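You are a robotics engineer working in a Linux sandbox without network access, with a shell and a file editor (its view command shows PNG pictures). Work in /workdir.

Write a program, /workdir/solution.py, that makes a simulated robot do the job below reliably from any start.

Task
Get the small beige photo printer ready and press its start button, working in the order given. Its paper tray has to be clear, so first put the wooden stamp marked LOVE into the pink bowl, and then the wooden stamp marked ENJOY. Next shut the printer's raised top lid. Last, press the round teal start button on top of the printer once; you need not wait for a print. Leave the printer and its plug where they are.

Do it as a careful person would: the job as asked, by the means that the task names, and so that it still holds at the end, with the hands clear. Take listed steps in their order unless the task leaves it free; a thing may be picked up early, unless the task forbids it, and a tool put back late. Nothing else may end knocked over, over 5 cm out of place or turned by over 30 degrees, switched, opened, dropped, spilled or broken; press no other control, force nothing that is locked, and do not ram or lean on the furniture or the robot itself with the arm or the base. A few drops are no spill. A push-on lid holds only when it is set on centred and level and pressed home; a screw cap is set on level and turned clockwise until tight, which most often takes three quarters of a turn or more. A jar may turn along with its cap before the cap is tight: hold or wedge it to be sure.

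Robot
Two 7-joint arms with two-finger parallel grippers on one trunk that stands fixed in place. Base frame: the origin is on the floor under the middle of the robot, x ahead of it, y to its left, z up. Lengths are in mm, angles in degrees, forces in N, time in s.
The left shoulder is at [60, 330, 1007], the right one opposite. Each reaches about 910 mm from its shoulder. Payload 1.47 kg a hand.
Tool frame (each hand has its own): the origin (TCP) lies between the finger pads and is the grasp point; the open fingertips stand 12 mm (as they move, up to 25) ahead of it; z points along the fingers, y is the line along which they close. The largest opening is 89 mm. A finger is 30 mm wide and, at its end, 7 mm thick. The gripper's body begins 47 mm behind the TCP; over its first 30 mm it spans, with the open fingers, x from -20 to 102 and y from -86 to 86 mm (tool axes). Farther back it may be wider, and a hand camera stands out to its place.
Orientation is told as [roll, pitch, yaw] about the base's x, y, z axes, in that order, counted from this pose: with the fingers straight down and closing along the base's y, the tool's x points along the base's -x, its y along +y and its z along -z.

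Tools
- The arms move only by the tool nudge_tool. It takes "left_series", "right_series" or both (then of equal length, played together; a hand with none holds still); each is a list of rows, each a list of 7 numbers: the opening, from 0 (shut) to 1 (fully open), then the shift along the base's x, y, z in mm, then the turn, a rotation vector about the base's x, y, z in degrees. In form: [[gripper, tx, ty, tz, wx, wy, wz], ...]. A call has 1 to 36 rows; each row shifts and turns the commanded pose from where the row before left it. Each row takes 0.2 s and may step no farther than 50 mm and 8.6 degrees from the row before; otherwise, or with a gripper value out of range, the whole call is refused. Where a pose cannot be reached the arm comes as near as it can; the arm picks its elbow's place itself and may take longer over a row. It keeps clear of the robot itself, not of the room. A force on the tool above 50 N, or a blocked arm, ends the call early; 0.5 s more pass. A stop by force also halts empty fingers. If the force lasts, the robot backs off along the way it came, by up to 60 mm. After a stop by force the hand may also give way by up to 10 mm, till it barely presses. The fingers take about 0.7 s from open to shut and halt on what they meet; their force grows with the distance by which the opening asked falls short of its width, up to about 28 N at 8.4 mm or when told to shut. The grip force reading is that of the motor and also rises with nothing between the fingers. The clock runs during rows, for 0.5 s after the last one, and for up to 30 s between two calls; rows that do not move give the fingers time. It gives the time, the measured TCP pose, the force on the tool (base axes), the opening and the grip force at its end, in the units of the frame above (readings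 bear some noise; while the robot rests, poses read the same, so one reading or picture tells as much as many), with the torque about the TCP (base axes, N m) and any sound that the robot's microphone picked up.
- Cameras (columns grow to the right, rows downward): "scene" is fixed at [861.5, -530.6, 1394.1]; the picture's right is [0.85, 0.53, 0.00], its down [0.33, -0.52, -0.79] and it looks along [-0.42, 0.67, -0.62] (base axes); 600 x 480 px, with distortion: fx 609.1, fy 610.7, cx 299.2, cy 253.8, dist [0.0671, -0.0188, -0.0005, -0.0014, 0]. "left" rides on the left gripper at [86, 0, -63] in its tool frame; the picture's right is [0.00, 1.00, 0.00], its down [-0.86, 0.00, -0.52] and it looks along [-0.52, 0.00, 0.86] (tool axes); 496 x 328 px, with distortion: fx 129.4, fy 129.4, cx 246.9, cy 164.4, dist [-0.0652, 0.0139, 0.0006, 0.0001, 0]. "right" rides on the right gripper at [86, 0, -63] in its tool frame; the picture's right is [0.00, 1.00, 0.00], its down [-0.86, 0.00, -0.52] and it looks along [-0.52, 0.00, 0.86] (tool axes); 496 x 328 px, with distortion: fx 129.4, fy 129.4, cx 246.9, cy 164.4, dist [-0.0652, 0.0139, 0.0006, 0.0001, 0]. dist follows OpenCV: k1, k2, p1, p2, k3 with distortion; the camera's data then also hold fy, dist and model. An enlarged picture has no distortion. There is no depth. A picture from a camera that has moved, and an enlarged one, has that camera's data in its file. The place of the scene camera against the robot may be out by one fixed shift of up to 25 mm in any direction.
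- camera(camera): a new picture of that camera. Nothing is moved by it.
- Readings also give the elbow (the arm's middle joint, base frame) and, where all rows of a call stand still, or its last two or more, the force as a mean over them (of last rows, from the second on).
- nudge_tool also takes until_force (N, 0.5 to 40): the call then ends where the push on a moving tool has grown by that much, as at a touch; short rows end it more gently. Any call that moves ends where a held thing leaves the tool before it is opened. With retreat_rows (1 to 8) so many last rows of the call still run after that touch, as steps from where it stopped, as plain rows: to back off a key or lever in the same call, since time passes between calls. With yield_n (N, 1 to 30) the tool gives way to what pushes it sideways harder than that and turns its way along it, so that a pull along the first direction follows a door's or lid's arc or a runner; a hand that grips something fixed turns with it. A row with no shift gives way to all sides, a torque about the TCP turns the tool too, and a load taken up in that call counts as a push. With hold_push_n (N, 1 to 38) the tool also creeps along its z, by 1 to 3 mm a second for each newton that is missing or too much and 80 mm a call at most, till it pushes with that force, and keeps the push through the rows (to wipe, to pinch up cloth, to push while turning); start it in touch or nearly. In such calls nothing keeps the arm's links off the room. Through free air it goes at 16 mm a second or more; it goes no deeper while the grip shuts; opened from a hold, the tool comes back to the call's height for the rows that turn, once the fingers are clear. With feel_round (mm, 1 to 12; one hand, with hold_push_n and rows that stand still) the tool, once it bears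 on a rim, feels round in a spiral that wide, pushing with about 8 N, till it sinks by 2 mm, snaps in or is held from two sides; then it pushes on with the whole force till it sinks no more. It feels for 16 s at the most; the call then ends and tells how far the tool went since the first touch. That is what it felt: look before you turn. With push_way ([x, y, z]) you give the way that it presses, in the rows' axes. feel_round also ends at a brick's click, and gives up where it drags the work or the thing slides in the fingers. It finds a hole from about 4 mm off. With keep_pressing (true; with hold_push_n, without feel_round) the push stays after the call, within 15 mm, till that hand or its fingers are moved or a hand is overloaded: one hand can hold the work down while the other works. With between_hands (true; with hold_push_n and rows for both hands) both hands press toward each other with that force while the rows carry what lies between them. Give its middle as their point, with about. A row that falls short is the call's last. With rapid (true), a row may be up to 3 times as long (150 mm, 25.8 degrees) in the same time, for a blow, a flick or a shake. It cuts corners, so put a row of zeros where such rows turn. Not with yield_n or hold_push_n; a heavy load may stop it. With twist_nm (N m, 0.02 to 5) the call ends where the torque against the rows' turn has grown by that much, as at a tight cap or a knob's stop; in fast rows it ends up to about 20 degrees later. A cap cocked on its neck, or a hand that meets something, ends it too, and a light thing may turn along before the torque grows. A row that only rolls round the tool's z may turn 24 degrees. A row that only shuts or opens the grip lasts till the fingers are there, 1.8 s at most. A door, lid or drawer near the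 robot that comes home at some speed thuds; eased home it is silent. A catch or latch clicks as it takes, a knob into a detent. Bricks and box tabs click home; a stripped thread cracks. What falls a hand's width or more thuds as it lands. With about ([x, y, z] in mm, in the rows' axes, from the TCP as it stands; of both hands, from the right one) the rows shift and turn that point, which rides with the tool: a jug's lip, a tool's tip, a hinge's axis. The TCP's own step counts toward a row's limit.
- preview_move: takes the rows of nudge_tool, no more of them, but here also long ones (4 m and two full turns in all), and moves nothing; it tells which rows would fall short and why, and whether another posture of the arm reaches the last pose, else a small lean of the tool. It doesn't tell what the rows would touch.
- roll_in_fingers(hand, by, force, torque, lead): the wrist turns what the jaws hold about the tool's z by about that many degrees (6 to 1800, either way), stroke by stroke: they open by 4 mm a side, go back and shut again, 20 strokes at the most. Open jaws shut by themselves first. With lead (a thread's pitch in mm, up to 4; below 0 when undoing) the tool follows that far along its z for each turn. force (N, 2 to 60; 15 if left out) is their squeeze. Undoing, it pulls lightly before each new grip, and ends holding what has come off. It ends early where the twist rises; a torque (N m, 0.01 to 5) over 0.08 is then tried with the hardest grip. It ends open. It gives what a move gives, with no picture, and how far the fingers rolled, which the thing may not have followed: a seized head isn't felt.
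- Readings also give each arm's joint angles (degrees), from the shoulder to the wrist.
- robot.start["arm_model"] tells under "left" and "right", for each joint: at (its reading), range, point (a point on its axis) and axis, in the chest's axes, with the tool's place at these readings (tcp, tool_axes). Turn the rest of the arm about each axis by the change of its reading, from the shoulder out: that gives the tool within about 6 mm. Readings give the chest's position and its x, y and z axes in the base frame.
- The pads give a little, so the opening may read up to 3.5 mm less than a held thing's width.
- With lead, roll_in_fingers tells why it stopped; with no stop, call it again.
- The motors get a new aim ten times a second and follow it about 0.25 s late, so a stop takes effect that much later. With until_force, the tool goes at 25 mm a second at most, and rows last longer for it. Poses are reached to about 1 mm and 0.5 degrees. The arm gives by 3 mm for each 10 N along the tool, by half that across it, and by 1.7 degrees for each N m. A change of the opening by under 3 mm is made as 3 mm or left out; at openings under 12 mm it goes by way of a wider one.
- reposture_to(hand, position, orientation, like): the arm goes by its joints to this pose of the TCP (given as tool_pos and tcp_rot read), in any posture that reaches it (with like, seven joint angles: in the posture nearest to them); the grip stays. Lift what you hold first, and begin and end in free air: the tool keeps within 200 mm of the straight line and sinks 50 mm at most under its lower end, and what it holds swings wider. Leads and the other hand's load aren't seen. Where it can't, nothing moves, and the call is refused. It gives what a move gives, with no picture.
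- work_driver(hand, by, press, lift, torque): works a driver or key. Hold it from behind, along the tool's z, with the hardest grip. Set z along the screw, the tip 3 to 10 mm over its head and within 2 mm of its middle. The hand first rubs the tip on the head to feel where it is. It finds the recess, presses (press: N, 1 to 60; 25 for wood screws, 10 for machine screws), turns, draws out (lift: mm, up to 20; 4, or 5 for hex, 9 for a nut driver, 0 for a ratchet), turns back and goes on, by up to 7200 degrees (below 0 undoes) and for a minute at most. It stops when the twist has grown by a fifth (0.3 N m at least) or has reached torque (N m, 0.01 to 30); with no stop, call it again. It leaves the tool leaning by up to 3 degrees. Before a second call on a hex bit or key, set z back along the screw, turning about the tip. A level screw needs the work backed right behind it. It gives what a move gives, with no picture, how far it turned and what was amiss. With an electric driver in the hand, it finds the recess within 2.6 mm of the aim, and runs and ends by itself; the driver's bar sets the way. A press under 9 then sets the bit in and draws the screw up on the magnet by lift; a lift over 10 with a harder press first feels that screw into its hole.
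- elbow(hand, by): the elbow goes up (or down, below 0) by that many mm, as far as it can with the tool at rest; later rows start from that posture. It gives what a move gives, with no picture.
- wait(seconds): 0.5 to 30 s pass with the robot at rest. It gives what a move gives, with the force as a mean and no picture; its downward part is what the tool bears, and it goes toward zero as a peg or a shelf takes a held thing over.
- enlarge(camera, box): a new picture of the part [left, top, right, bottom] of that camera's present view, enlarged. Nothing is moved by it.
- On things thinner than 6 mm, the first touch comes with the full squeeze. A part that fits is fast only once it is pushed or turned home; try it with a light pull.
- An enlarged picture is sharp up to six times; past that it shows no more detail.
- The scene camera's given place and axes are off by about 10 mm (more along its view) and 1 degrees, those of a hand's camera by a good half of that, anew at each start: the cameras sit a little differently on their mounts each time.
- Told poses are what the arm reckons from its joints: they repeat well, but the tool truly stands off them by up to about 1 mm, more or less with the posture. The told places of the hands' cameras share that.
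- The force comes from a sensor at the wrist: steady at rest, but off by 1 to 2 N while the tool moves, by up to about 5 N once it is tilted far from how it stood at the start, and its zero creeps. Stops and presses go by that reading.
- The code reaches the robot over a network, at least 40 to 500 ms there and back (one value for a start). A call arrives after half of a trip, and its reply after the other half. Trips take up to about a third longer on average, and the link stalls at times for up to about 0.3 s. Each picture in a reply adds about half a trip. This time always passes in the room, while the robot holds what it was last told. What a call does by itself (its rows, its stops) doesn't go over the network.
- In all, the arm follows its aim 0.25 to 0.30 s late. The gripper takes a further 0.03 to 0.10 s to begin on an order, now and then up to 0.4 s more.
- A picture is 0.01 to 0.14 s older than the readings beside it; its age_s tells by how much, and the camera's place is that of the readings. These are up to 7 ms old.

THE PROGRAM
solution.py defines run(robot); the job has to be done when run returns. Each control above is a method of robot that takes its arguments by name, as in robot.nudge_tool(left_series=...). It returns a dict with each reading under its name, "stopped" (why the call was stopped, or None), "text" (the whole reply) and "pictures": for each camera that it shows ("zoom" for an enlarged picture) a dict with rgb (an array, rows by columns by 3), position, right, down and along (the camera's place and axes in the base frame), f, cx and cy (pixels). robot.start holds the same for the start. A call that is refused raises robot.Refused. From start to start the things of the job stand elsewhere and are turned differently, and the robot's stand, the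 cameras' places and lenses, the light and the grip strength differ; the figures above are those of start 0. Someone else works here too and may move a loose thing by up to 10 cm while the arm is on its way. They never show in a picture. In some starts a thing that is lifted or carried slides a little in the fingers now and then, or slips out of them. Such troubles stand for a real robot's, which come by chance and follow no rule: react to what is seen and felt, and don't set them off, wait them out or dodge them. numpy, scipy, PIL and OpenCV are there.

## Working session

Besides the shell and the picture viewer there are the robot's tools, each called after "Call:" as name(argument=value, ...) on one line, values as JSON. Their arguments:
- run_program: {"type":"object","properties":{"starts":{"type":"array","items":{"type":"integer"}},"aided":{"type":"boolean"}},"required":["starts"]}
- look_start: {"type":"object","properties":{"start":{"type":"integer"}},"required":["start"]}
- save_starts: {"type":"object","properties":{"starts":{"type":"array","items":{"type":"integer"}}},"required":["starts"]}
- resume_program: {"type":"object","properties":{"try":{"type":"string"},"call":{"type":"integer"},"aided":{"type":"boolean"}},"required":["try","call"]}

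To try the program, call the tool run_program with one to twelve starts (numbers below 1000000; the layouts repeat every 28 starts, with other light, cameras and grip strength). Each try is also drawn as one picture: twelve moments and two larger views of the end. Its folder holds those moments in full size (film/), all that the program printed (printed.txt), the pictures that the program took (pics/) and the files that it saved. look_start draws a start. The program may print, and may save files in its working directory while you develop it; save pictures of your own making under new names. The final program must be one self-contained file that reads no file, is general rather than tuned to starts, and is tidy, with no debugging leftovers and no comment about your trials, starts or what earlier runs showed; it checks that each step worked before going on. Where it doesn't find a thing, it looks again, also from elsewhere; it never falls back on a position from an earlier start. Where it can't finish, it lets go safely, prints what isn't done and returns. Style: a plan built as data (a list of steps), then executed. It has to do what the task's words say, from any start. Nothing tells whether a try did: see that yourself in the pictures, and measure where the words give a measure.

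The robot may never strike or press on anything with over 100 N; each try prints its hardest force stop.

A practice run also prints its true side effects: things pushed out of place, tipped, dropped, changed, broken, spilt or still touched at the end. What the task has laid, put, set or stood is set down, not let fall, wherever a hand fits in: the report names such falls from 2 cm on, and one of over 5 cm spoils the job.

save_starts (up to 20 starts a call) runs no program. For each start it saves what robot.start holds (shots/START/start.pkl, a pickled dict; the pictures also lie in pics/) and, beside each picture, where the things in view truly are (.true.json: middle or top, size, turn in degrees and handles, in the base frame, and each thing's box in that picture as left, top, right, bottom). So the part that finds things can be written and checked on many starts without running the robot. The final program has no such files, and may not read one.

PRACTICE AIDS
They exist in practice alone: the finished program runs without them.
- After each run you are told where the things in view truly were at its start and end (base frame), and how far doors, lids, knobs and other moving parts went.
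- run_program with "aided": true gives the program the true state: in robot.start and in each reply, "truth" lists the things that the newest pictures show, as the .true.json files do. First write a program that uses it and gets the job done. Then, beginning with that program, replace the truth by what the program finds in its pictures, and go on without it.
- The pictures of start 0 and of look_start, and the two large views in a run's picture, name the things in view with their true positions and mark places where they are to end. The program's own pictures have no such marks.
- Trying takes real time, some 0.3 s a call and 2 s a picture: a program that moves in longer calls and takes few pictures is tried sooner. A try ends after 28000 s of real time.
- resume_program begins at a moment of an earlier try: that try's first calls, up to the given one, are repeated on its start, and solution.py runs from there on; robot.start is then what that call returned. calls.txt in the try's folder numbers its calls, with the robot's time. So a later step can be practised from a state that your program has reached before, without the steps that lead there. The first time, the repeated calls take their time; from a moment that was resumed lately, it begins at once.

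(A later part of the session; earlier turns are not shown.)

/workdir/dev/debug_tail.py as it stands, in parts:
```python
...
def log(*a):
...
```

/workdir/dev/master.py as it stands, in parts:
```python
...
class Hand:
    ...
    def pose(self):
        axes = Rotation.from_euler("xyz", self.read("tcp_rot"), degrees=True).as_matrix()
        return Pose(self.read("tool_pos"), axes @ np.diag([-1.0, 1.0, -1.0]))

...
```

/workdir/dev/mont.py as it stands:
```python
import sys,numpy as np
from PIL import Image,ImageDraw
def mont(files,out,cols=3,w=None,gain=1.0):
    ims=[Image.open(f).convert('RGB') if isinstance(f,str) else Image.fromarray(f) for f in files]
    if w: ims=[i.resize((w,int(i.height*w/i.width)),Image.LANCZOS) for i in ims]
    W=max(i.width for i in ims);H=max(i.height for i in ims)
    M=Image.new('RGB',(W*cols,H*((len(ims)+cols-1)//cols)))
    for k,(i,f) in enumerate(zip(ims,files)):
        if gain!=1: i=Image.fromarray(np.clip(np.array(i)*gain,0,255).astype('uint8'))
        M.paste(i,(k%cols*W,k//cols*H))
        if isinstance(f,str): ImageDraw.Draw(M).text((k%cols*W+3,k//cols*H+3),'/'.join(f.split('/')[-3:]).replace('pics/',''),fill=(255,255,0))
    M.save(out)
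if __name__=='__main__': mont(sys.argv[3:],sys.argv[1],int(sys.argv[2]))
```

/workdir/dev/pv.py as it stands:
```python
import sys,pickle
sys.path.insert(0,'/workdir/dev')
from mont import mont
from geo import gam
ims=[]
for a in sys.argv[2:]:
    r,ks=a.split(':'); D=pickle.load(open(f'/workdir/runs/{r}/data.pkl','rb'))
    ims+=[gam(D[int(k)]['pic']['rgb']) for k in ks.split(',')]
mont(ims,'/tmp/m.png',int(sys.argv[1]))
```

Call:
run_program(starts=[46,47,49,52,53,54,55,56])

```text
start 46: the program ran to its end; ended at 188 s after 106 calls; force stops 0; side effects: love stamp was let fall 4 cm into its place; picture: runs/013_start46/film.png
truly, at the start (base frame, mm): love stamp middle [590.0, -80.0, 799.0], turned -90.0 degrees; pink bead bowl middle [458.0, 35.0, 780.0], turned 59.0 degrees; enjoy stamp middle [645.0, -80.0, 799.0], turned -90.0 degrees; printer lid middle [789.0, -80.0, 859.0], turned to 44.7 degrees (shut 0.0, open 100.0); print key middle [726.0, -142.0, 831.0], slid to -0.0 (shut 0.0, open 3.0); photo printer middle [698.0, -80.0, 794.0], turned -90.0 degrees; blank chipboard tag middle [738.0, -290.0, 764.0], turned -87.0 degrees; ink ribbon cassette middle [779.0, -80.0, 814.0], turned -90.0 degrees; blank chipboard tag middle [742.0, -385.0, 764.0], turned -92.0 degrees
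truly, at the end (base frame, mm): love stamp middle [444.0, 33.0, 784.0], turned -82.0 degrees; pink bead bowl middle [458.0, 35.0, 780.0], turned 58.0 degrees; enjoy stamp middle [473.0, 38.0, 795.0], turned -76.0 degrees; printer lid middle [777.0, -80.0, 832.0], turned to -0.0 degrees (shut 0.0, open 100.0); print key middle [726.0, -142.0, 831.0], slid to -0.0 (shut 0.0, open 3.0)
truly, parts that move: printer lid turns from 0 (shut) to 100 (open) degrees: 44.7 at the start, -0 to 44.7 on the way, -0 at the end; print key slides from 0 (shut) to 3 (open) mm: -0 at the start, -0 to 3 on the way, -0 at the end; pink page turns from 0 (shut) to 186 (open) degrees: 10.6 at the start, 10.6 to 10.6 on the way, 10.6 at the end; teal page turns from 0 (shut) to 182 (open) degrees: 6.8 at the start, 6.8 to 6.8 on the way, 6.8 at the end; gold dotted page turns from 0 (shut) to 178 (open) degrees: 3.2 at the start, 3.2 to 3.2 on the way, 3.2 at the end; album cover turns from 0 (shut) to 194 (open) degrees: 139.3 at the start, 139.3 to 139.3 on the way, 139.3 at the end
Trying to put the stamp LOVE into the bowl: the stamp slipped out of the fingers.
Trying to put the stamp ENJOY into the bowl: the stamp slipped out of the fingers.
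Done.

start 47: the program ran to its end; ended at 218 s after 99 calls; force stops 0; side effects: stamp love was dropped, not set down; love stamp was let fall 5 cm into its place; picture: runs/013_start47/film.png
truly, at the start (base frame, mm): love stamp middle [590.0, -30.0, 799.0], turned -90.0 degrees; pink bead bowl middle [472.0, 211.0, 780.0], turned -67.0 degrees; enjoy stamp middle [645.0, -30.0, 799.0], turned -90.0 degrees; printer lid middle [789.0, -30.0, 859.0], turned to 44.7 degrees (shut 0.0, open 100.0); print key middle [726.0, -92.0, 831.0], slid to -0.0 (shut 0.0, open 3.0); blank chipboard tag middle [738.0, -240.0, 764.0], turned -87.0 degrees; photo printer middle [699.0, -30.0, 794.0], turned -90.0 degrees; ink ribbon cassette middle [779.0, -30.0, 814.0], turned -90.0 degrees; blank chipboard tag middle [742.0, -335.0, 764.0], turned -92.0 degrees
truly, at the end (base frame, mm): love stamp middle [459.0, 212.0, 784.0], turned -100.0 degrees; pink bead bowl middle [473.0, 210.0, 780.0], turned -69.0 degrees; enjoy stamp middle [491.0, 208.0, 794.0], turned 83.0 degrees; printer lid middle [777.0, -30.0, 832.0], turned to -0.0 degrees (shut 0.0, open 100.0); print key middle [726.0, -92.0, 831.0], slid to -0.0 (shut 0.0, open 3.0)
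truly, parts that move: printer lid turns from 0 (shut) to 100 (open) degrees: 44.7 at the start, -0 to 44.7 on the way, -0 at the end; print key slides from 0 (shut) to 3 (open) mm: -0 at the start, -0 to 3 on the way, -0 at the end; pink page turns from 0 (shut) to 186 (open) degrees: 10.6 at the start, 10.6 to 10.6 on the way, 10.6 at the end; teal page turns from 0 (shut) to 182 (open) degrees: 6.8 at the start, 6.8 to 6.8 on the way, 6.8 at the end; gold dotted page turns from 0 (shut) to 178 (open) degrees: 3.2 at the start, 3.2 to 3.2 on the way, 3.2 at the end; album cover turns from 0 (shut) to 194 (open) degrees: 139.3 at the start, 139.3 to 139.3 on the way, 139.3 at the end
Trying to put the stamp LOVE into the bowl: the stamp slipped out of the fingers.
Trying to put the stamp LOVE into the bowl: the left hand was stopped on its way.
Trying to put the stamp LOVE into the bowl: the left hand was stopped on its way.
Trying to put the stamp ENJOY into the bowl: the stamp slipped out of the fingers.
Done.

start 49: the program ran to its end; ended at 235 s after 113 calls; force stops 0; side effects: love stamp was let fall 5 cm into its place; picture: runs/013_start49/film.png
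truly, at the start (base frame, mm): love stamp middle [640.0, -80.0, 799.0], turned -90.0 degrees; pink bead bowl middle [493.0, 75.0, 780.0], turned -67.0 degrees; enjoy stamp middle [695.0, -80.0, 799.0], turned -90.0 degrees; printer lid middle [839.0, -80.0, 859.0], turned to 44.7 degrees (shut 0.0, open 100.0); print key middle [776.0, -142.0, 831.0], slid to -0.0 (shut 0.0, open 3.0)
truly, at the end (base frame, mm): love stamp middle [486.0, 95.0, 781.0], turned -95.0 degrees; pink bead bowl middle [488.0, 95.0, 780.0], turned -69.0 degrees; enjoy stamp middle [511.0, 96.0, 807.0], turned -93.0 degrees; printer lid middle [827.0, -80.0, 832.0], turned to -0.0 degrees (shut 0.0, open 100.0); print key middle [776.0, -142.0, 831.0], slid to -0.0 (shut 0.0, open 3.0)
truly, parts that move: printer lid turns from 0 (shut) to 100 (open) degrees: 44.7 at the start, -0 to 44.7 on the way, -0 at the end; print key slides from 0 (shut) to 3 (open) mm: -0 at the start, -0 to 3 on the way, -0 at the end; pink page turns from 0 (shut) to 186 (open) degrees: 10.6 at the start, 10.6 to 10.6 on the way, 10.6 at the end; teal page turns from 0 (shut) to 182 (open) degrees: 6.8 at the start, 6.8 to 6.8 on the way, 6.8 at the end; gold dotted page turns from 0 (shut) to 178 (open) degrees: 3.2 at the start, 3.2 to 3.2 on the way, 3.2 at the end; album cover turns from 0 (shut) to 194 (open) degrees: 139.3 at the start, 139.3 to 139.3 on the way, 139.3 at the end
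Trying to put the stamp LOVE into the bowl: the stamp slipped out of the fingers.
Trying to put the stamp LOVE into the bowl: the left hand was stopped on its way.
Trying to put the stamp LOVE into the bowl: the left hand was stopped on its way.
Trying to put the stamp ENJOY into the bowl: the stamp slipped out of the fingers.
Trying to put the stamp ENJOY into the bowl: the stamp ENJOY is gone from where it was.
Done.

start 52: the program ran to its end; ended at 216 s after 101 calls; force stops 0; side effects: love stamp was let fall 5 cm into its place; picture: runs/013_start52/film.png
truly, at the start (base frame, mm): love stamp middle [640.0, -80.0, 799.0], turned -90.0 degrees; pink bead bowl middle [620.0, 193.0, 780.0], turned -133.0 degrees; enjoy stamp middle [695.0, -80.0, 799.0], turned -90.0 degrees; printer lid middle [839.0, -80.0, 859.0], turned to 44.7 degrees (shut 0.0, open 100.0); print key middle [776.0, -142.0, 831.0], slid to -0.0 (shut 0.0, open 3.0)
truly, at the end (base frame, mm): love stamp middle [614.0, 197.0, 784.0], turned -113.0 degrees; pink bead bowl middle [620.0, 195.0, 780.0], turned -134.0 degrees; enjoy stamp middle [623.0, 194.0, 816.0], turned -114.0 degrees; printer lid middle [827.0, -80.0, 832.0], turned to -0.0 degrees (shut 0.0, open 100.0); print key middle [776.0, -142.0, 831.0], slid to -0.0 (shut 0.0, open 3.0)
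truly, parts that move: printer lid turns from 0 (shut) to 100 (open) degrees: 44.7 at the start, -0 to 44.7 on the way, -0 at the end; print key slides from 0 (shut) to 3 (open) mm: -0 at the start, -0 to 3 on the way, -0 at the end; pink page turns from 0 (shut) to 186 (open) degrees: 10.6 at the start, 10.6 to 10.6 on the way, 10.6 at the end; teal page turns from 0 (shut) to 182 (open) degrees: 6.8 at the start, 6.8 to 6.8 on the way, 6.8 at the end; gold dotted page turns from 0 (shut) to 178 (open) degrees: 3.2 at the start, 3.2 to 3.2 on the way, 3.2 at the end; album cover turns from 0 (shut) to 194 (open) degrees: 139.3 at the start, 139.3 to 139.3 on the way, 139.3 at the end
Trying to put the stamp LOVE into the bowl: the stamp slipped out of the fingers.
Trying to put the stamp ENJOY into the bowl: the stamp slipped out of the fingers.
Done.

start 53: the program ran to its end; ended at 267 s after 152 calls; force stops 0; side effects: love stamp was let fall 5 cm into its place; picture: runs/013_start53/film.png
truly, at the start (base frame, mm): love stamp middle [640.0, -130.0, 799.0], turned -90.0 degrees; pink bead bowl middle [587.0, 125.0, 780.0], turned 10.0 degrees; enjoy stamp middle [695.0, -130.0, 799.0], turned -90.0 degrees; printer lid middle [839.0, -130.0, 859.0], turned to 44.7 degrees (shut 0.0, open 100.0); print key middle [776.0, -192.0, 831.0], slid to -0.0 (shut 0.0, open 3.0)
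truly, at the end (base frame, mm): love stamp middle [587.0, 127.0, 782.0], turned -163.0 degrees; pink bead bowl middle [588.0, 125.0, 780.0], turned 10.0 degrees; enjoy stamp middle [588.0, 129.0, 813.0], turned -128.0 degrees; printer lid middle [839.0, -130.0, 859.0], turned to 44.5 degrees (shut 0.0, open 100.0); print key middle [776.0, -192.0, 831.0], slid to -0.0 (shut 0.0, open 3.0)
truly, parts that move: printer lid turns from 0 (shut) to 100 (open) degrees: 44.7 at the start, 44.5 to 44.7 on the way, 44.5 at the end; print key slides from 0 (shut) to 3 (open) mm: -0 at the start, -0 to -0 on the way, -0 at the end; pink page turns from 0 (shut) to 186 (open) degrees: 10.6 at the start, 10.6 to 10.6 on the way, 10.6 at the end; teal page turns from 0 (shut) to 182 (open) degrees: 6.8 at the start, 6.8 to 6.8 on the way, 6.8 at the end; gold dotted page turns from 0 (shut) to 178 (open) degrees: 3.2 at the start, 3.2 to 3.2 on the way, 3.2 at the end; album cover turns from 0 (shut) to 194 (open) degrees: 139.3 at the start, 139.3 to 139.3 on the way, 139.3 at the end
Trying to put the stamp LOVE into the bowl: the stamp slipped out of the fingers.
Trying to put the stamp LOVE into the bowl: the stamp LOVE is gone from where it was.
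Trying to put the stamp LOVE into the bowl: the stamp LOVE is gone from where it was.
Trying to put the stamp ENJOY into the bowl: the stamp slipped out of the fingers.
Trying to put the stamp ENJOY into the bowl: the stamp slipped out of the fingers.
Not done: put the stamp ENJOY into the bowl; shut the printer's lid; press the start button; take the hands clear

start 54: the program ran to its end; ended at 221 s after 104 calls; force stops 0; side effects: love stamp was let fall 5 cm into its place; picture: runs/013_start54/film.png
truly, at the start (base frame, mm): love stamp middle [640.0, -80.0, 799.0], turned -90.0 degrees; pink bead bowl middle [502.0, 217.0, 780.0], turned 174.0 degrees; enjoy stamp middle [695.0, -80.0, 799.0], turned -90.0 degrees; printer lid middle [839.0, -80.0, 859.0], turned to 44.7 degrees (shut 0.0, open 100.0); print key middle [776.0, -142.0, 831.0], slid to -0.0 (shut 0.0, open 3.0)
truly, at the end (base frame, mm): love stamp middle [500.0, 217.0, 782.0], turned -75.0 degrees; pink bead bowl middle [502.0, 217.0, 780.0], turned 174.0 degrees; enjoy stamp middle [505.0, 215.0, 814.0], turned 97.0 degrees; printer lid middle [827.0, -80.0, 832.0], turned to -0.0 degrees (shut 0.0, open 100.0); print key middle [776.0, -142.0, 831.0], slid to -0.0 (shut 0.0, open 3.0)
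truly, parts that move: printer lid turns from 0 (shut) to 100 (open) degrees: 44.7 at the start, -0 to 44.7 on the way, -0 at the end; print key slides from 0 (shut) to 3 (open) mm: -0 at the start, -0 to 3 on the way, -0 at the end; pink page turns from 0 (shut) to 186 (open) degrees: 10.6 at the start, 10.6 to 10.6 on the way, 10.6 at the end; teal page turns from 0 (shut) to 182 (open) degrees: 6.8 at the start, 6.8 to 6.8 on the way, 6.8 at the end; gold dotted page turns from 0 (shut) to 178 (open) degrees: 3.2 at the start, 3.2 to 3.2 on the way, 3.2 at the end; album cover turns from 0 (shut) to 194 (open) degrees: 139.3 at the start, 139.3 to 139.3 on the way, 139.3 at the end
Trying to put the stamp LOVE into the bowl: the stamp slipped out of the fingers.
Trying to put the stamp LOVE into the bowl: the stamp LOVE is gone from where it was.
Trying to put the stamp LOVE into the bowl: the stamp LOVE is gone from where it was.
Trying to put the stamp ENJOY into the bowl: the stamp slipped out of the fingers.
Done.

start 55: the program ran to its end; ended at 391 s after 195 calls; force stops 0; side effects: love stamp was let fall 4 cm into its place; picture: runs/013_start55/film.png
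truly, at the start (base frame, mm): love stamp middle [590.0, -130.0, 799.0], turned -90.0 degrees; pink bead bowl middle [473.0, -121.0, 780.0], turned 138.0 degrees; enjoy stamp middle [645.0, -130.0, 799.0], turned -90.0 degrees; printer lid middle [789.0, -130.0, 859.0], turned to 44.7 degrees (shut 0.0, open 100.0); print key middle [726.0, -192.0, 831.0], slid to -0.0 (shut 0.0, open 3.0); blank chipboard tag middle [738.0, -340.0, 764.0], turned -87.0 degrees; photo printer middle [698.0, -130.0, 794.0], turned -90.0 degrees; blank chipboard tag middle [742.0, -435.0, 764.0], turned -92.0 degrees; ink ribbon cassette middle [779.0, -130.0, 814.0], turned -90.0 degrees; photo printer cord middle [822.0, -256.0, 781.0]; craft mat middle [780.0, -435.0, 761.0], turned -90.0 degrees; album cover middle [802.0, 248.0, 822.0], turned to 139.3 degrees (shut 0.0, open 194.0); blank chipboard tag middle [746.0, -530.0, 764.0], turned -85.0 degrees
truly, at the end (base frame, mm): love stamp middle [474.0, -123.0, 781.0], turned -107.0 degrees; pink bead bowl middle [470.0, -122.0, 780.0], turned 137.0 degrees; enjoy stamp middle [443.0, -115.0, 802.0], turned -104.0 degrees; printer lid middle [789.0, -130.0, 859.0], turned to 44.5 degrees (shut 0.0, open 100.0); print key middle [726.0, -192.0, 831.0], slid to -0.0 (shut 0.0, open 3.0)
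truly, parts that move: printer lid turns from 0 (shut) to 100 (open) degrees: 44.7 at the start, 44.5 to 44.7 on the way, 44.5 at the end; print key slides from 0 (shut) to 3 (open) mm: -0 at the start, -0 to -0 on the way, -0 at the end; album cover turns from 0 (shut) to 194 (open) degrees: 139.3 at the start, 139.3 to 139.3 on the way, 139.3 at the end; pink page turns from 0 (shut) to 186 (open) degrees: 10.6 at the start, 10.6 to 10.6 on the way, 10.6 at the end; teal page turns from 0 (shut) to 182 (open) degrees: 6.8 at the start, 6.8 to 6.8 on the way, 6.8 at the end; gold dotted page turns from 0 (shut) to 178 (open) degrees: 3.2 at the start, 3.2 to 3.2 on the way, 3.2 at the end
Trying to put the stamp LOVE into the bowl: the stamp slipped out of the fingers.
Trying to put the stamp LOVE into the bowl: the stamp LOVE is gone from where it was.
Trying to put the stamp LOVE into the bowl: the left hand was stopped on its way.
Trying to put the stamp ENJOY into the bowl: the stamp slipped out of the fingers.
Trying to put the stamp ENJOY into the bowl: the bowl does not keep still.
Trying to put the stamp ENJOY into the bowl: the bowl does not keep still.
Trying to put the stamp ENJOY into the bowl: the bowl does not keep still.
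Trying to put the stamp ENJOY into the bowl: the stamp slipped out of the fingers.
Trying to put the stamp ENJOY into the bowl: the bowl does not keep still.
Not done: put the stamp ENJOY into the bowl; shut the printer's lid; press the start button; take the hands clear

start 56: the program ran to its end; ended at 645 s after 197 calls; force stops 0; side effects: stamp enjoy on the floor; love stamp was let fall 4 cm into its place; picture: runs/013_start56/film.png
truly, at the start (base frame, mm): love stamp middle [640.0, -80.0, 799.0], turned -90.0 degrees; pink bead bowl middle [516.0, 95.0, 780.0], turned -46.0 degrees; enjoy stamp middle [695.0, -80.0, 799.0], turned -90.0 degrees; printer lid middle [839.0, -80.0, 859.0], turned to 44.7 degrees (shut 0.0, open 100.0); print key middle [776.0, -142.0, 831.0], slid to -0.0 (shut 0.0, open 3.0)
truly, at the end (base frame, mm): love stamp middle [519.0, 95.0, 781.0], turned -85.0 degrees; pink bead bowl middle [516.0, 95.0, 780.0], turned -47.0 degrees; enjoy stamp middle [1239.0, -350.0, 14.0], turned -52.0 degrees; printer lid middle [839.0, -80.0, 859.0], turned to 44.5 degrees (shut 0.0, open 100.0); print key middle [776.0, -142.0, 831.0], slid to -0.0 (shut 0.0, open 3.0)
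truly, parts that move: printer lid turns from 0 (shut) to 100 (open) degrees: 44.7 at the start, 44.5 to 44.7 on the way, 44.5 at the end; print key slides from 0 (shut) to 3 (open) mm: -0 at the start, -0 to -0 on the way, -0 at the end; pink page turns from 0 (shut) to 186 (open) degrees: 10.6 at the start, 10.6 to 10.6 on the way, 10.6 at the end; teal page turns from 0 (shut) to 182 (open) degrees: 6.8 at the start, 6.8 to 6.8 on the way, 6.8 at the end; gold dotted page turns from 0 (shut) to 178 (open) degrees: 3.2 at the start, 3.2 to 3.2 on the way, 3.2 at the end; album cover turns from 0 (shut) to 194 (open) degrees: 139.3 at the start, 139.3 to 139.3 on the way, 139.3 at the end
Trying to put the stamp LOVE into the bowl: the stamp slipped out of the fingers.
Trying to put the stamp LOVE into the bowl: the stamp LOVE is gone from where it was.
Trying to put the stamp LOVE into the bowl: the stamp LOVE is not to be seen.
Trying to put the stamp ENJOY into the bowl: the stamp slipped out of the fingers.
Trying to put the stamp ENJOY into the bowl: the stamp ENJOY is not to be seen.
Trying to put the stamp ENJOY into the bowl: the stamp ENJOY is not to be seen.
Trying to put the stamp ENJOY into the bowl: the stamp ENJOY is not to be seen.
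Trying to put the stamp ENJOY into the bowl: the stamp ENJOY is not to be seen.
Trying to put the stamp ENJOY into the bowl: the stamp ENJOY is not to be seen.
Not done: put the stamp ENJOY into the bowl; shut the printer's lid; press the start button; take the hands clear
```

```bash
cd /workdir
cat > dev/lg.sh <<'EOF'
#!/bin/bash
# lg.sh run from_regex nlines
awk -v pat="$2" -v n=$3 -v k=${4:-1} '$0 ~ pat {c++} c>=k && i<n {print; i++}' /workdir/runs/$1/log.txt | sed 's/ the commanded pose.*//; s/stopped in row/STOP/; s/(left hand): the force on the tool//; s/  at left/ @/; s/ \[\]$//' | cut -c1-130
EOF
chmod +x dev/lg.sh; dev/lg.sh 013_start56 "put the stamp ENJOY" 30; echo; dev/lg.sh 013_start46 DROPPED 45
```

```text
== put the stamp ENJOY into the bowl
 @ 209.1 [636.5, -80.3, 931.0] [-0.4, -0.7, 0.3] 88.7 
  pic 28
flat ENJOY [694.96, -80.3, 798.04] 0.08 0.98
 @ 211.8 [682.1, -79.8, 858.8] [-0.1, -0.7, 0.4] 80.0 
  pic 29
flat ENJOY [694.93, -80.11, 798.1] 0.04 0.99
 @ 215.0 [682.2, -80.7, 818.0] [-0.2, -0.8, 0.1] 80.0 
  pic 30
flat ENJOY [695.34, -80.13, 798.16] -0.05 0.98
 @ 217.6 [682.3, -80.7, 818.4] [0.0, -0.5, 0.3] 58.0 
 @ 219.3 [682.1, -80.4, 854.4] [0.1, -0.5, -0.2] 58.0 
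 @ 222.0 [459.9, 101.1, 855.4] [-0.1, -0.9, 0.0] 58.0 
  pic 31
bowl [515.71, 94.94] 0.18 0.75
flat ENJOY [473.03, 99.51, 832.35] -7.48 0.98
held [0.08, -0.71, -3.21] -0.01
DROPPED at [485.6, 99.2, 857.7]
 @ 226.0 [485.6, 99.2, 857.7] [-0.2, -0.6, 0.1] 0.0 
TROUBLE the stamp slipped out of the fingers
 @ 227.7 [485.4, 98.8, 908.9] [0.0, -0.5, 0.1] 0.0 
 @ 229.6 [472.7, 100.8, 891.3] [-0.2, -0.7, 0.1] 88.7 
  pic 32
bowl [515.71, 94.84] 0.23 1.0
flat ENJOY [526.17, 124.71, 786.42] -97.71 0.4
tilted ENJOY [525.38, 96.04, 778.43] 5.68 [0.97, 0.08, 0.24] 0.6
filling 1210 [3.02, 1.01, 0.0]
== put the stamp ENJOY into the bowl
 @ 232.5 [456.0, 97.7, 931.5] [-0.1, -0.8, 0.0] 88.7 
  pic 33

DROPPED at [457.0, 34.0, 855.1]
 @ 42.6 [457.0, 34.0, 855.1] [0.0, -0.3, 0.3] 0.0 
TROUBLE the stamp slipped out of the fingers
 @ 44.2 [456.6, 34.4, 911.4] [-0.3, 0.0, 0.1] 0.0 
 @ 47.1 [417.3, 23.8, 893.4] [0.4, -0.1, -0.3] 88.8 
  pic 9
bowl [459.01, 33.31] 0.22 1.0
flat LOVE [456.26, 36.1, 780.14] 42.46 0.99
filling 1804 [-2.53, 3.99, 0.0]
== put the stamp LOVE into the bowl
 @ 48.7 [403.3, 30.9, 933.9] [0.0, 0.0, 0.0] 88.8 
  pic 10
flat LOVE [456.67, 35.9, 779.2] 42.27 0.99
 @ 52.1 [453.2, 32.2, 845.5] [0.1, -0.2, 0.1] 67.7 
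  pic 11
flat LOVE [456.76, 36.38, 779.86] 43.53 0.99
 @ 55.3 [453.8, 32.5, 806.8] [1.0, -0.6, 2.7] 67.7 
  pic 12
flat LOVE [455.24, 36.72, 781.03] 43.9 0.99
 @ 57.2 [453.1, 33.5, 806.1] [0.5, -0.3, 0.3] 58.9 
 @ 59.0 [452.9, 33.0, 863.5] [0.1, -0.2, -0.4] 58.9 
 @ 60.9 [414.9, 20.5, 863.2] [0.0, 0.0, -0.4] 58.9 
  pic 13
bowl [458.59, 33.67] 0.19 0.72
flat LOVE [419.27, 20.99, 836.49] 15.01 0.98
held [0.47, -2.86, -0.95] 0.03
 @ 63.1 [458.1, 34.0, 860.8] [-0.1, -0.3, 0.0] 58.9 
  pic 14
bowl [459.51, 34.76] 0.19 0.53
flat LOVE [444.8, 29.78, 837.79] 14.53 0.98
held [-0.18, -0.44, 0.14] 0.04
 @ 64.4 [456.4, 34.2, 860.7] [0.0, -0.3, -0.1] 58.9 
 @ 71.0 [457.5, 34.4, 807.7] [-0.2, -0.4, 0.8] 58.9 STOP 30  changed by as much as was asked;
rest -17.95
 @ 72.2 [456.7, 33.8, 807.8] [-0.2, -0.4, 0.6] 63.6 
 @ 73.8 [457.0, 34.0, 852.5] [-0.4, -0.3, 0.3] 63.6 
 @ 76.2 [416.7, 23.9, 893.4] [0.2, -0.4, -0.1] 88.4 
  pic 15
bowl [459.29, 33.52] 0.21 1.0
flat LOVE [453.78, 32.24, 777.99] 11.37 0.87
tilted LOVE [445.06, 30.79, 784.12] 11.8 [0.62, 0.11, 0.78] 0.98
filling 2019 [-14.49, 0.86, 0.0]
== put the stamp ENJOY into the bowl
 @ 79.6 [587.8, -80.4, 933.5] [-0.2, -0.3, -0.4] 88.4 
  pic 16
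```

```bash
cd /workdir && for s in 47 49; do dev/lg.sh 013_start$s DROPPED 24 | grep -v "^tilted ENJ\|^==" ; echo; done; for s in 53 54 55; do dev/lg.sh 013_start$s DROPPED 45 | grep -E "block|pic|TROU|filling"; echo; done
```

```text
DROPPED at [466.3, 211.1, 857.6]
 @ 45.0 [466.3, 211.1, 857.6] [0.0, 0.0, 0.0] 0.0 
TROUBLE the stamp slipped out of the fingers
 @ 46.8 [466.5, 210.9, 908.8] [0.2, -0.2, -0.2] 0.0 
 @ 49.8 [427.8, 215.9, 891.3] [0.2, -0.1, -0.1] 88.8 
  pic 8
bowl [470.97, 210.48] 0.22 1.0
flat LOVE [465.69, 211.65, 777.1] -7.95 0.87
tilted LOVE [456.86, 212.51, 782.86] -6.76 [0.63, -0.06, 0.77] 0.98
filling 2069 [-13.44, 0.59, 0.0]
 @ 52.6 [413.0, 212.7, 930.9] [0.1, -0.1, -0.1] 88.8 
  pic 9
flat LOVE [465.7, 211.25, 775.86] -7.68 0.85
tilted LOVE [456.9, 212.16, 781.96] -6.8 [0.6, -0.06, 0.8] 0.98
 @ 59.9 [452.0, 212.0, 849.0] [0.0, -0.1, -0.1] 68.1 
  pic 10
flat LOVE [465.69, 211.96, 778.83] -7.01 0.95
tilted LOVE [457.51, 212.58, 782.66] -6.5 [0.6, -0.04, 0.8] 0.98
 @ 66.0 [454.6, 212.9, 811.9] [0.2, -2.0, 0.6] 68.1 STOP 10  changed by as much as was asked;
TROUBLE the left hand was stopped on its way
 @ 68.4 [454.4, 213.6, 909.4] [0.1, 0.0, 0.0] 68.1 
 @ 70.0 [428.1, 214.9, 891.7] [0.1, 0.0, 0.0] 88.8 
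  pic 11

DROPPED at [488.0, 73.4, 848.9]
 @ 56.7 [488.0, 73.4, 848.9] [0.4, 0.1, -0.1] 0.0 
TROUBLE the stamp slipped out of the fingers
 @ 58.9 [488.3, 73.5, 911.8] [0.1, 0.2, -0.2] 0.0 
 @ 62.0 [449.2, 74.3, 894.2] [0.2, -0.2, 0.1] 88.8 
  pic 10
bowl [493.74, 73.64] 0.21 1.0
flat LOVE [487.8, 73.64, 777.96] 0.12 0.89
tilted LOVE [479.16, 73.29, 783.36] 0.95 [0.62, 0.03, 0.78] 0.98
filling 1994 [-14.05, -0.38, 0.0]
 @ 65.1 [435.2, 73.6, 934.1] [0.0, -0.1, 0.2] 88.8 
  pic 11
flat LOVE [487.89, 73.71, 776.52] -0.22 0.86
tilted LOVE [478.91, 73.45, 782.71] 0.79 [0.62, 0.02, 0.78] 0.98
 @ 72.5 [473.5, 73.4, 848.3] [0.0, 0.0, 0.1] 67.7 
  pic 12
flat LOVE [487.47, 73.7, 779.82] 0.8 0.95
 @ 76.5 [482.4, 73.2, 811.2] [0.0, -0.2, 0.2] 67.7 STOP 11  changed by as much as was asked;
TROUBLE the left hand was stopped on its way
 @ 79.0 [482.9, 73.0, 913.0] [0.2, -0.1, -0.1] 67.7 
 @ 80.9 [450.1, 73.9, 893.8] [0.4, 0.0, 0.0] 88.8 
  pic 13
bowl [491.62, 73.3] 0.21 1.0

TROUBLE the stamp slipped out of the fingers
  pic 10
filling 1819 [-4.63, 5.75, 0.0]
  pic 11
block [562.82, 127.45, 799.67, 82.8, 36.38] 0.32
block [447.19, 208.36, 800.79, -0.13, 33.74] 0.45
block [605.19, 92.67, 800.95, 110.31, 35.0] 0.52
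block [587.03, 125.26, 801.99, 114.02, 25.73] 0.95
block [462.12, 17.24, 797.78, 146.81, 36.96] 0.38
block [704.23, -33.75, 795.63, 89.41, 26.64] 0.25
  pic 12
block [565.04, 126.74, 803.56, 78.29, 39.09] 0.3
block [477.06, 104.09, 805.57, 91.05, 38.92] 0.3
block [667.5, 189.73, 800.74, 174.41, 34.39] 0.38
block [587.63, 123.02, 802.62, 119.12, 28.01] 0.55
block [680.26, 198.24, 799.95, 96.12, 34.05] 0.05
block [489.75, 110.98, 802.33, 60.75, 33.8] 0.05
TROUBLE the stamp LOVE is gone from where it was
  pic 13
filling 1823 [-4.56, 5.67, 0.0]

TROUBLE the stamp slipped out of the fingers
  pic 10
filling 1863 [-4.56, 0.79, 0.0]
  pic 11
block [502.19, 218.55, 797.55, 14.75, 30.72] 0.92
block [441.25, 216.96, 814.49, 74.04, 40.56] 0.18
block [512.4, 179.12, 796.67, 15.03, 30.56] 0.32
block [502.5, 217.99, 800.79, 12.86, 25.0] 0.78
block [366.63, 293.83, 799.34, 69.93, 34.35] 0.35
block [364.38, 173.1, 796.15, 117.25, 28.99] 0.18
  pic 12
block [445.59, 324.16, 800.83, -0.11, 35.82] 0.52
block [493.8, 227.14, 801.13, 109.32, 34.33] 0.25
block [517.8, 198.2, 801.1, 38.75, 34.2] 0.25
block [503.86, 218.24, 799.72, 22.43, 29.02] 0.55
block [442.51, 326.67, 802.82, 10.62, 34.29] 0.02
block [594.5, 327.99, 800.79, 18.0, 34.0] 0.0
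TROUBLE the stamp LOVE is gone from where it was
  pic 13

TROUBLE the stamp slipped out of the fingers
  pic 8
filling 1199 [-0.14, -1.12, 0.0]
  pic 9
block [477.85, -119.67, 780.54, 162.09, 33.3] 0.98
block [579.98, -104.56, 798.31, 112.17, 47.01] 0.18
block [571.89, -155.85, 795.81, 19.27, 26.69] 0.3
block [475.15, -123.27, 778.87, 161.05, 27.27] 0.9
block [588.89, -286.31, 798.89, 108.0, 34.0] 0.0
block [327.71, -50.21, 800.43, 92.97, 41.31] 0.28
  pic 10
block [471.08, -118.3, 782.13, 159.79, 30.24] 0.98
block [579.61, -157.46, 777.54, 180.11, 34.34] 0.45
block [392.05, -237.65, 781.7, -0.29, 33.91] 0.42
block [468.11, -118.85, 772.47, 159.24, 29.91] 1.0
```

```bash
cd /workdir && python3 dev/pv.py 3 013_start53:11,12 013_start54:12 013_start55:8,10 013_start56:32 013_start52:7 013_start49:13,16
```

```text
(no output)
```

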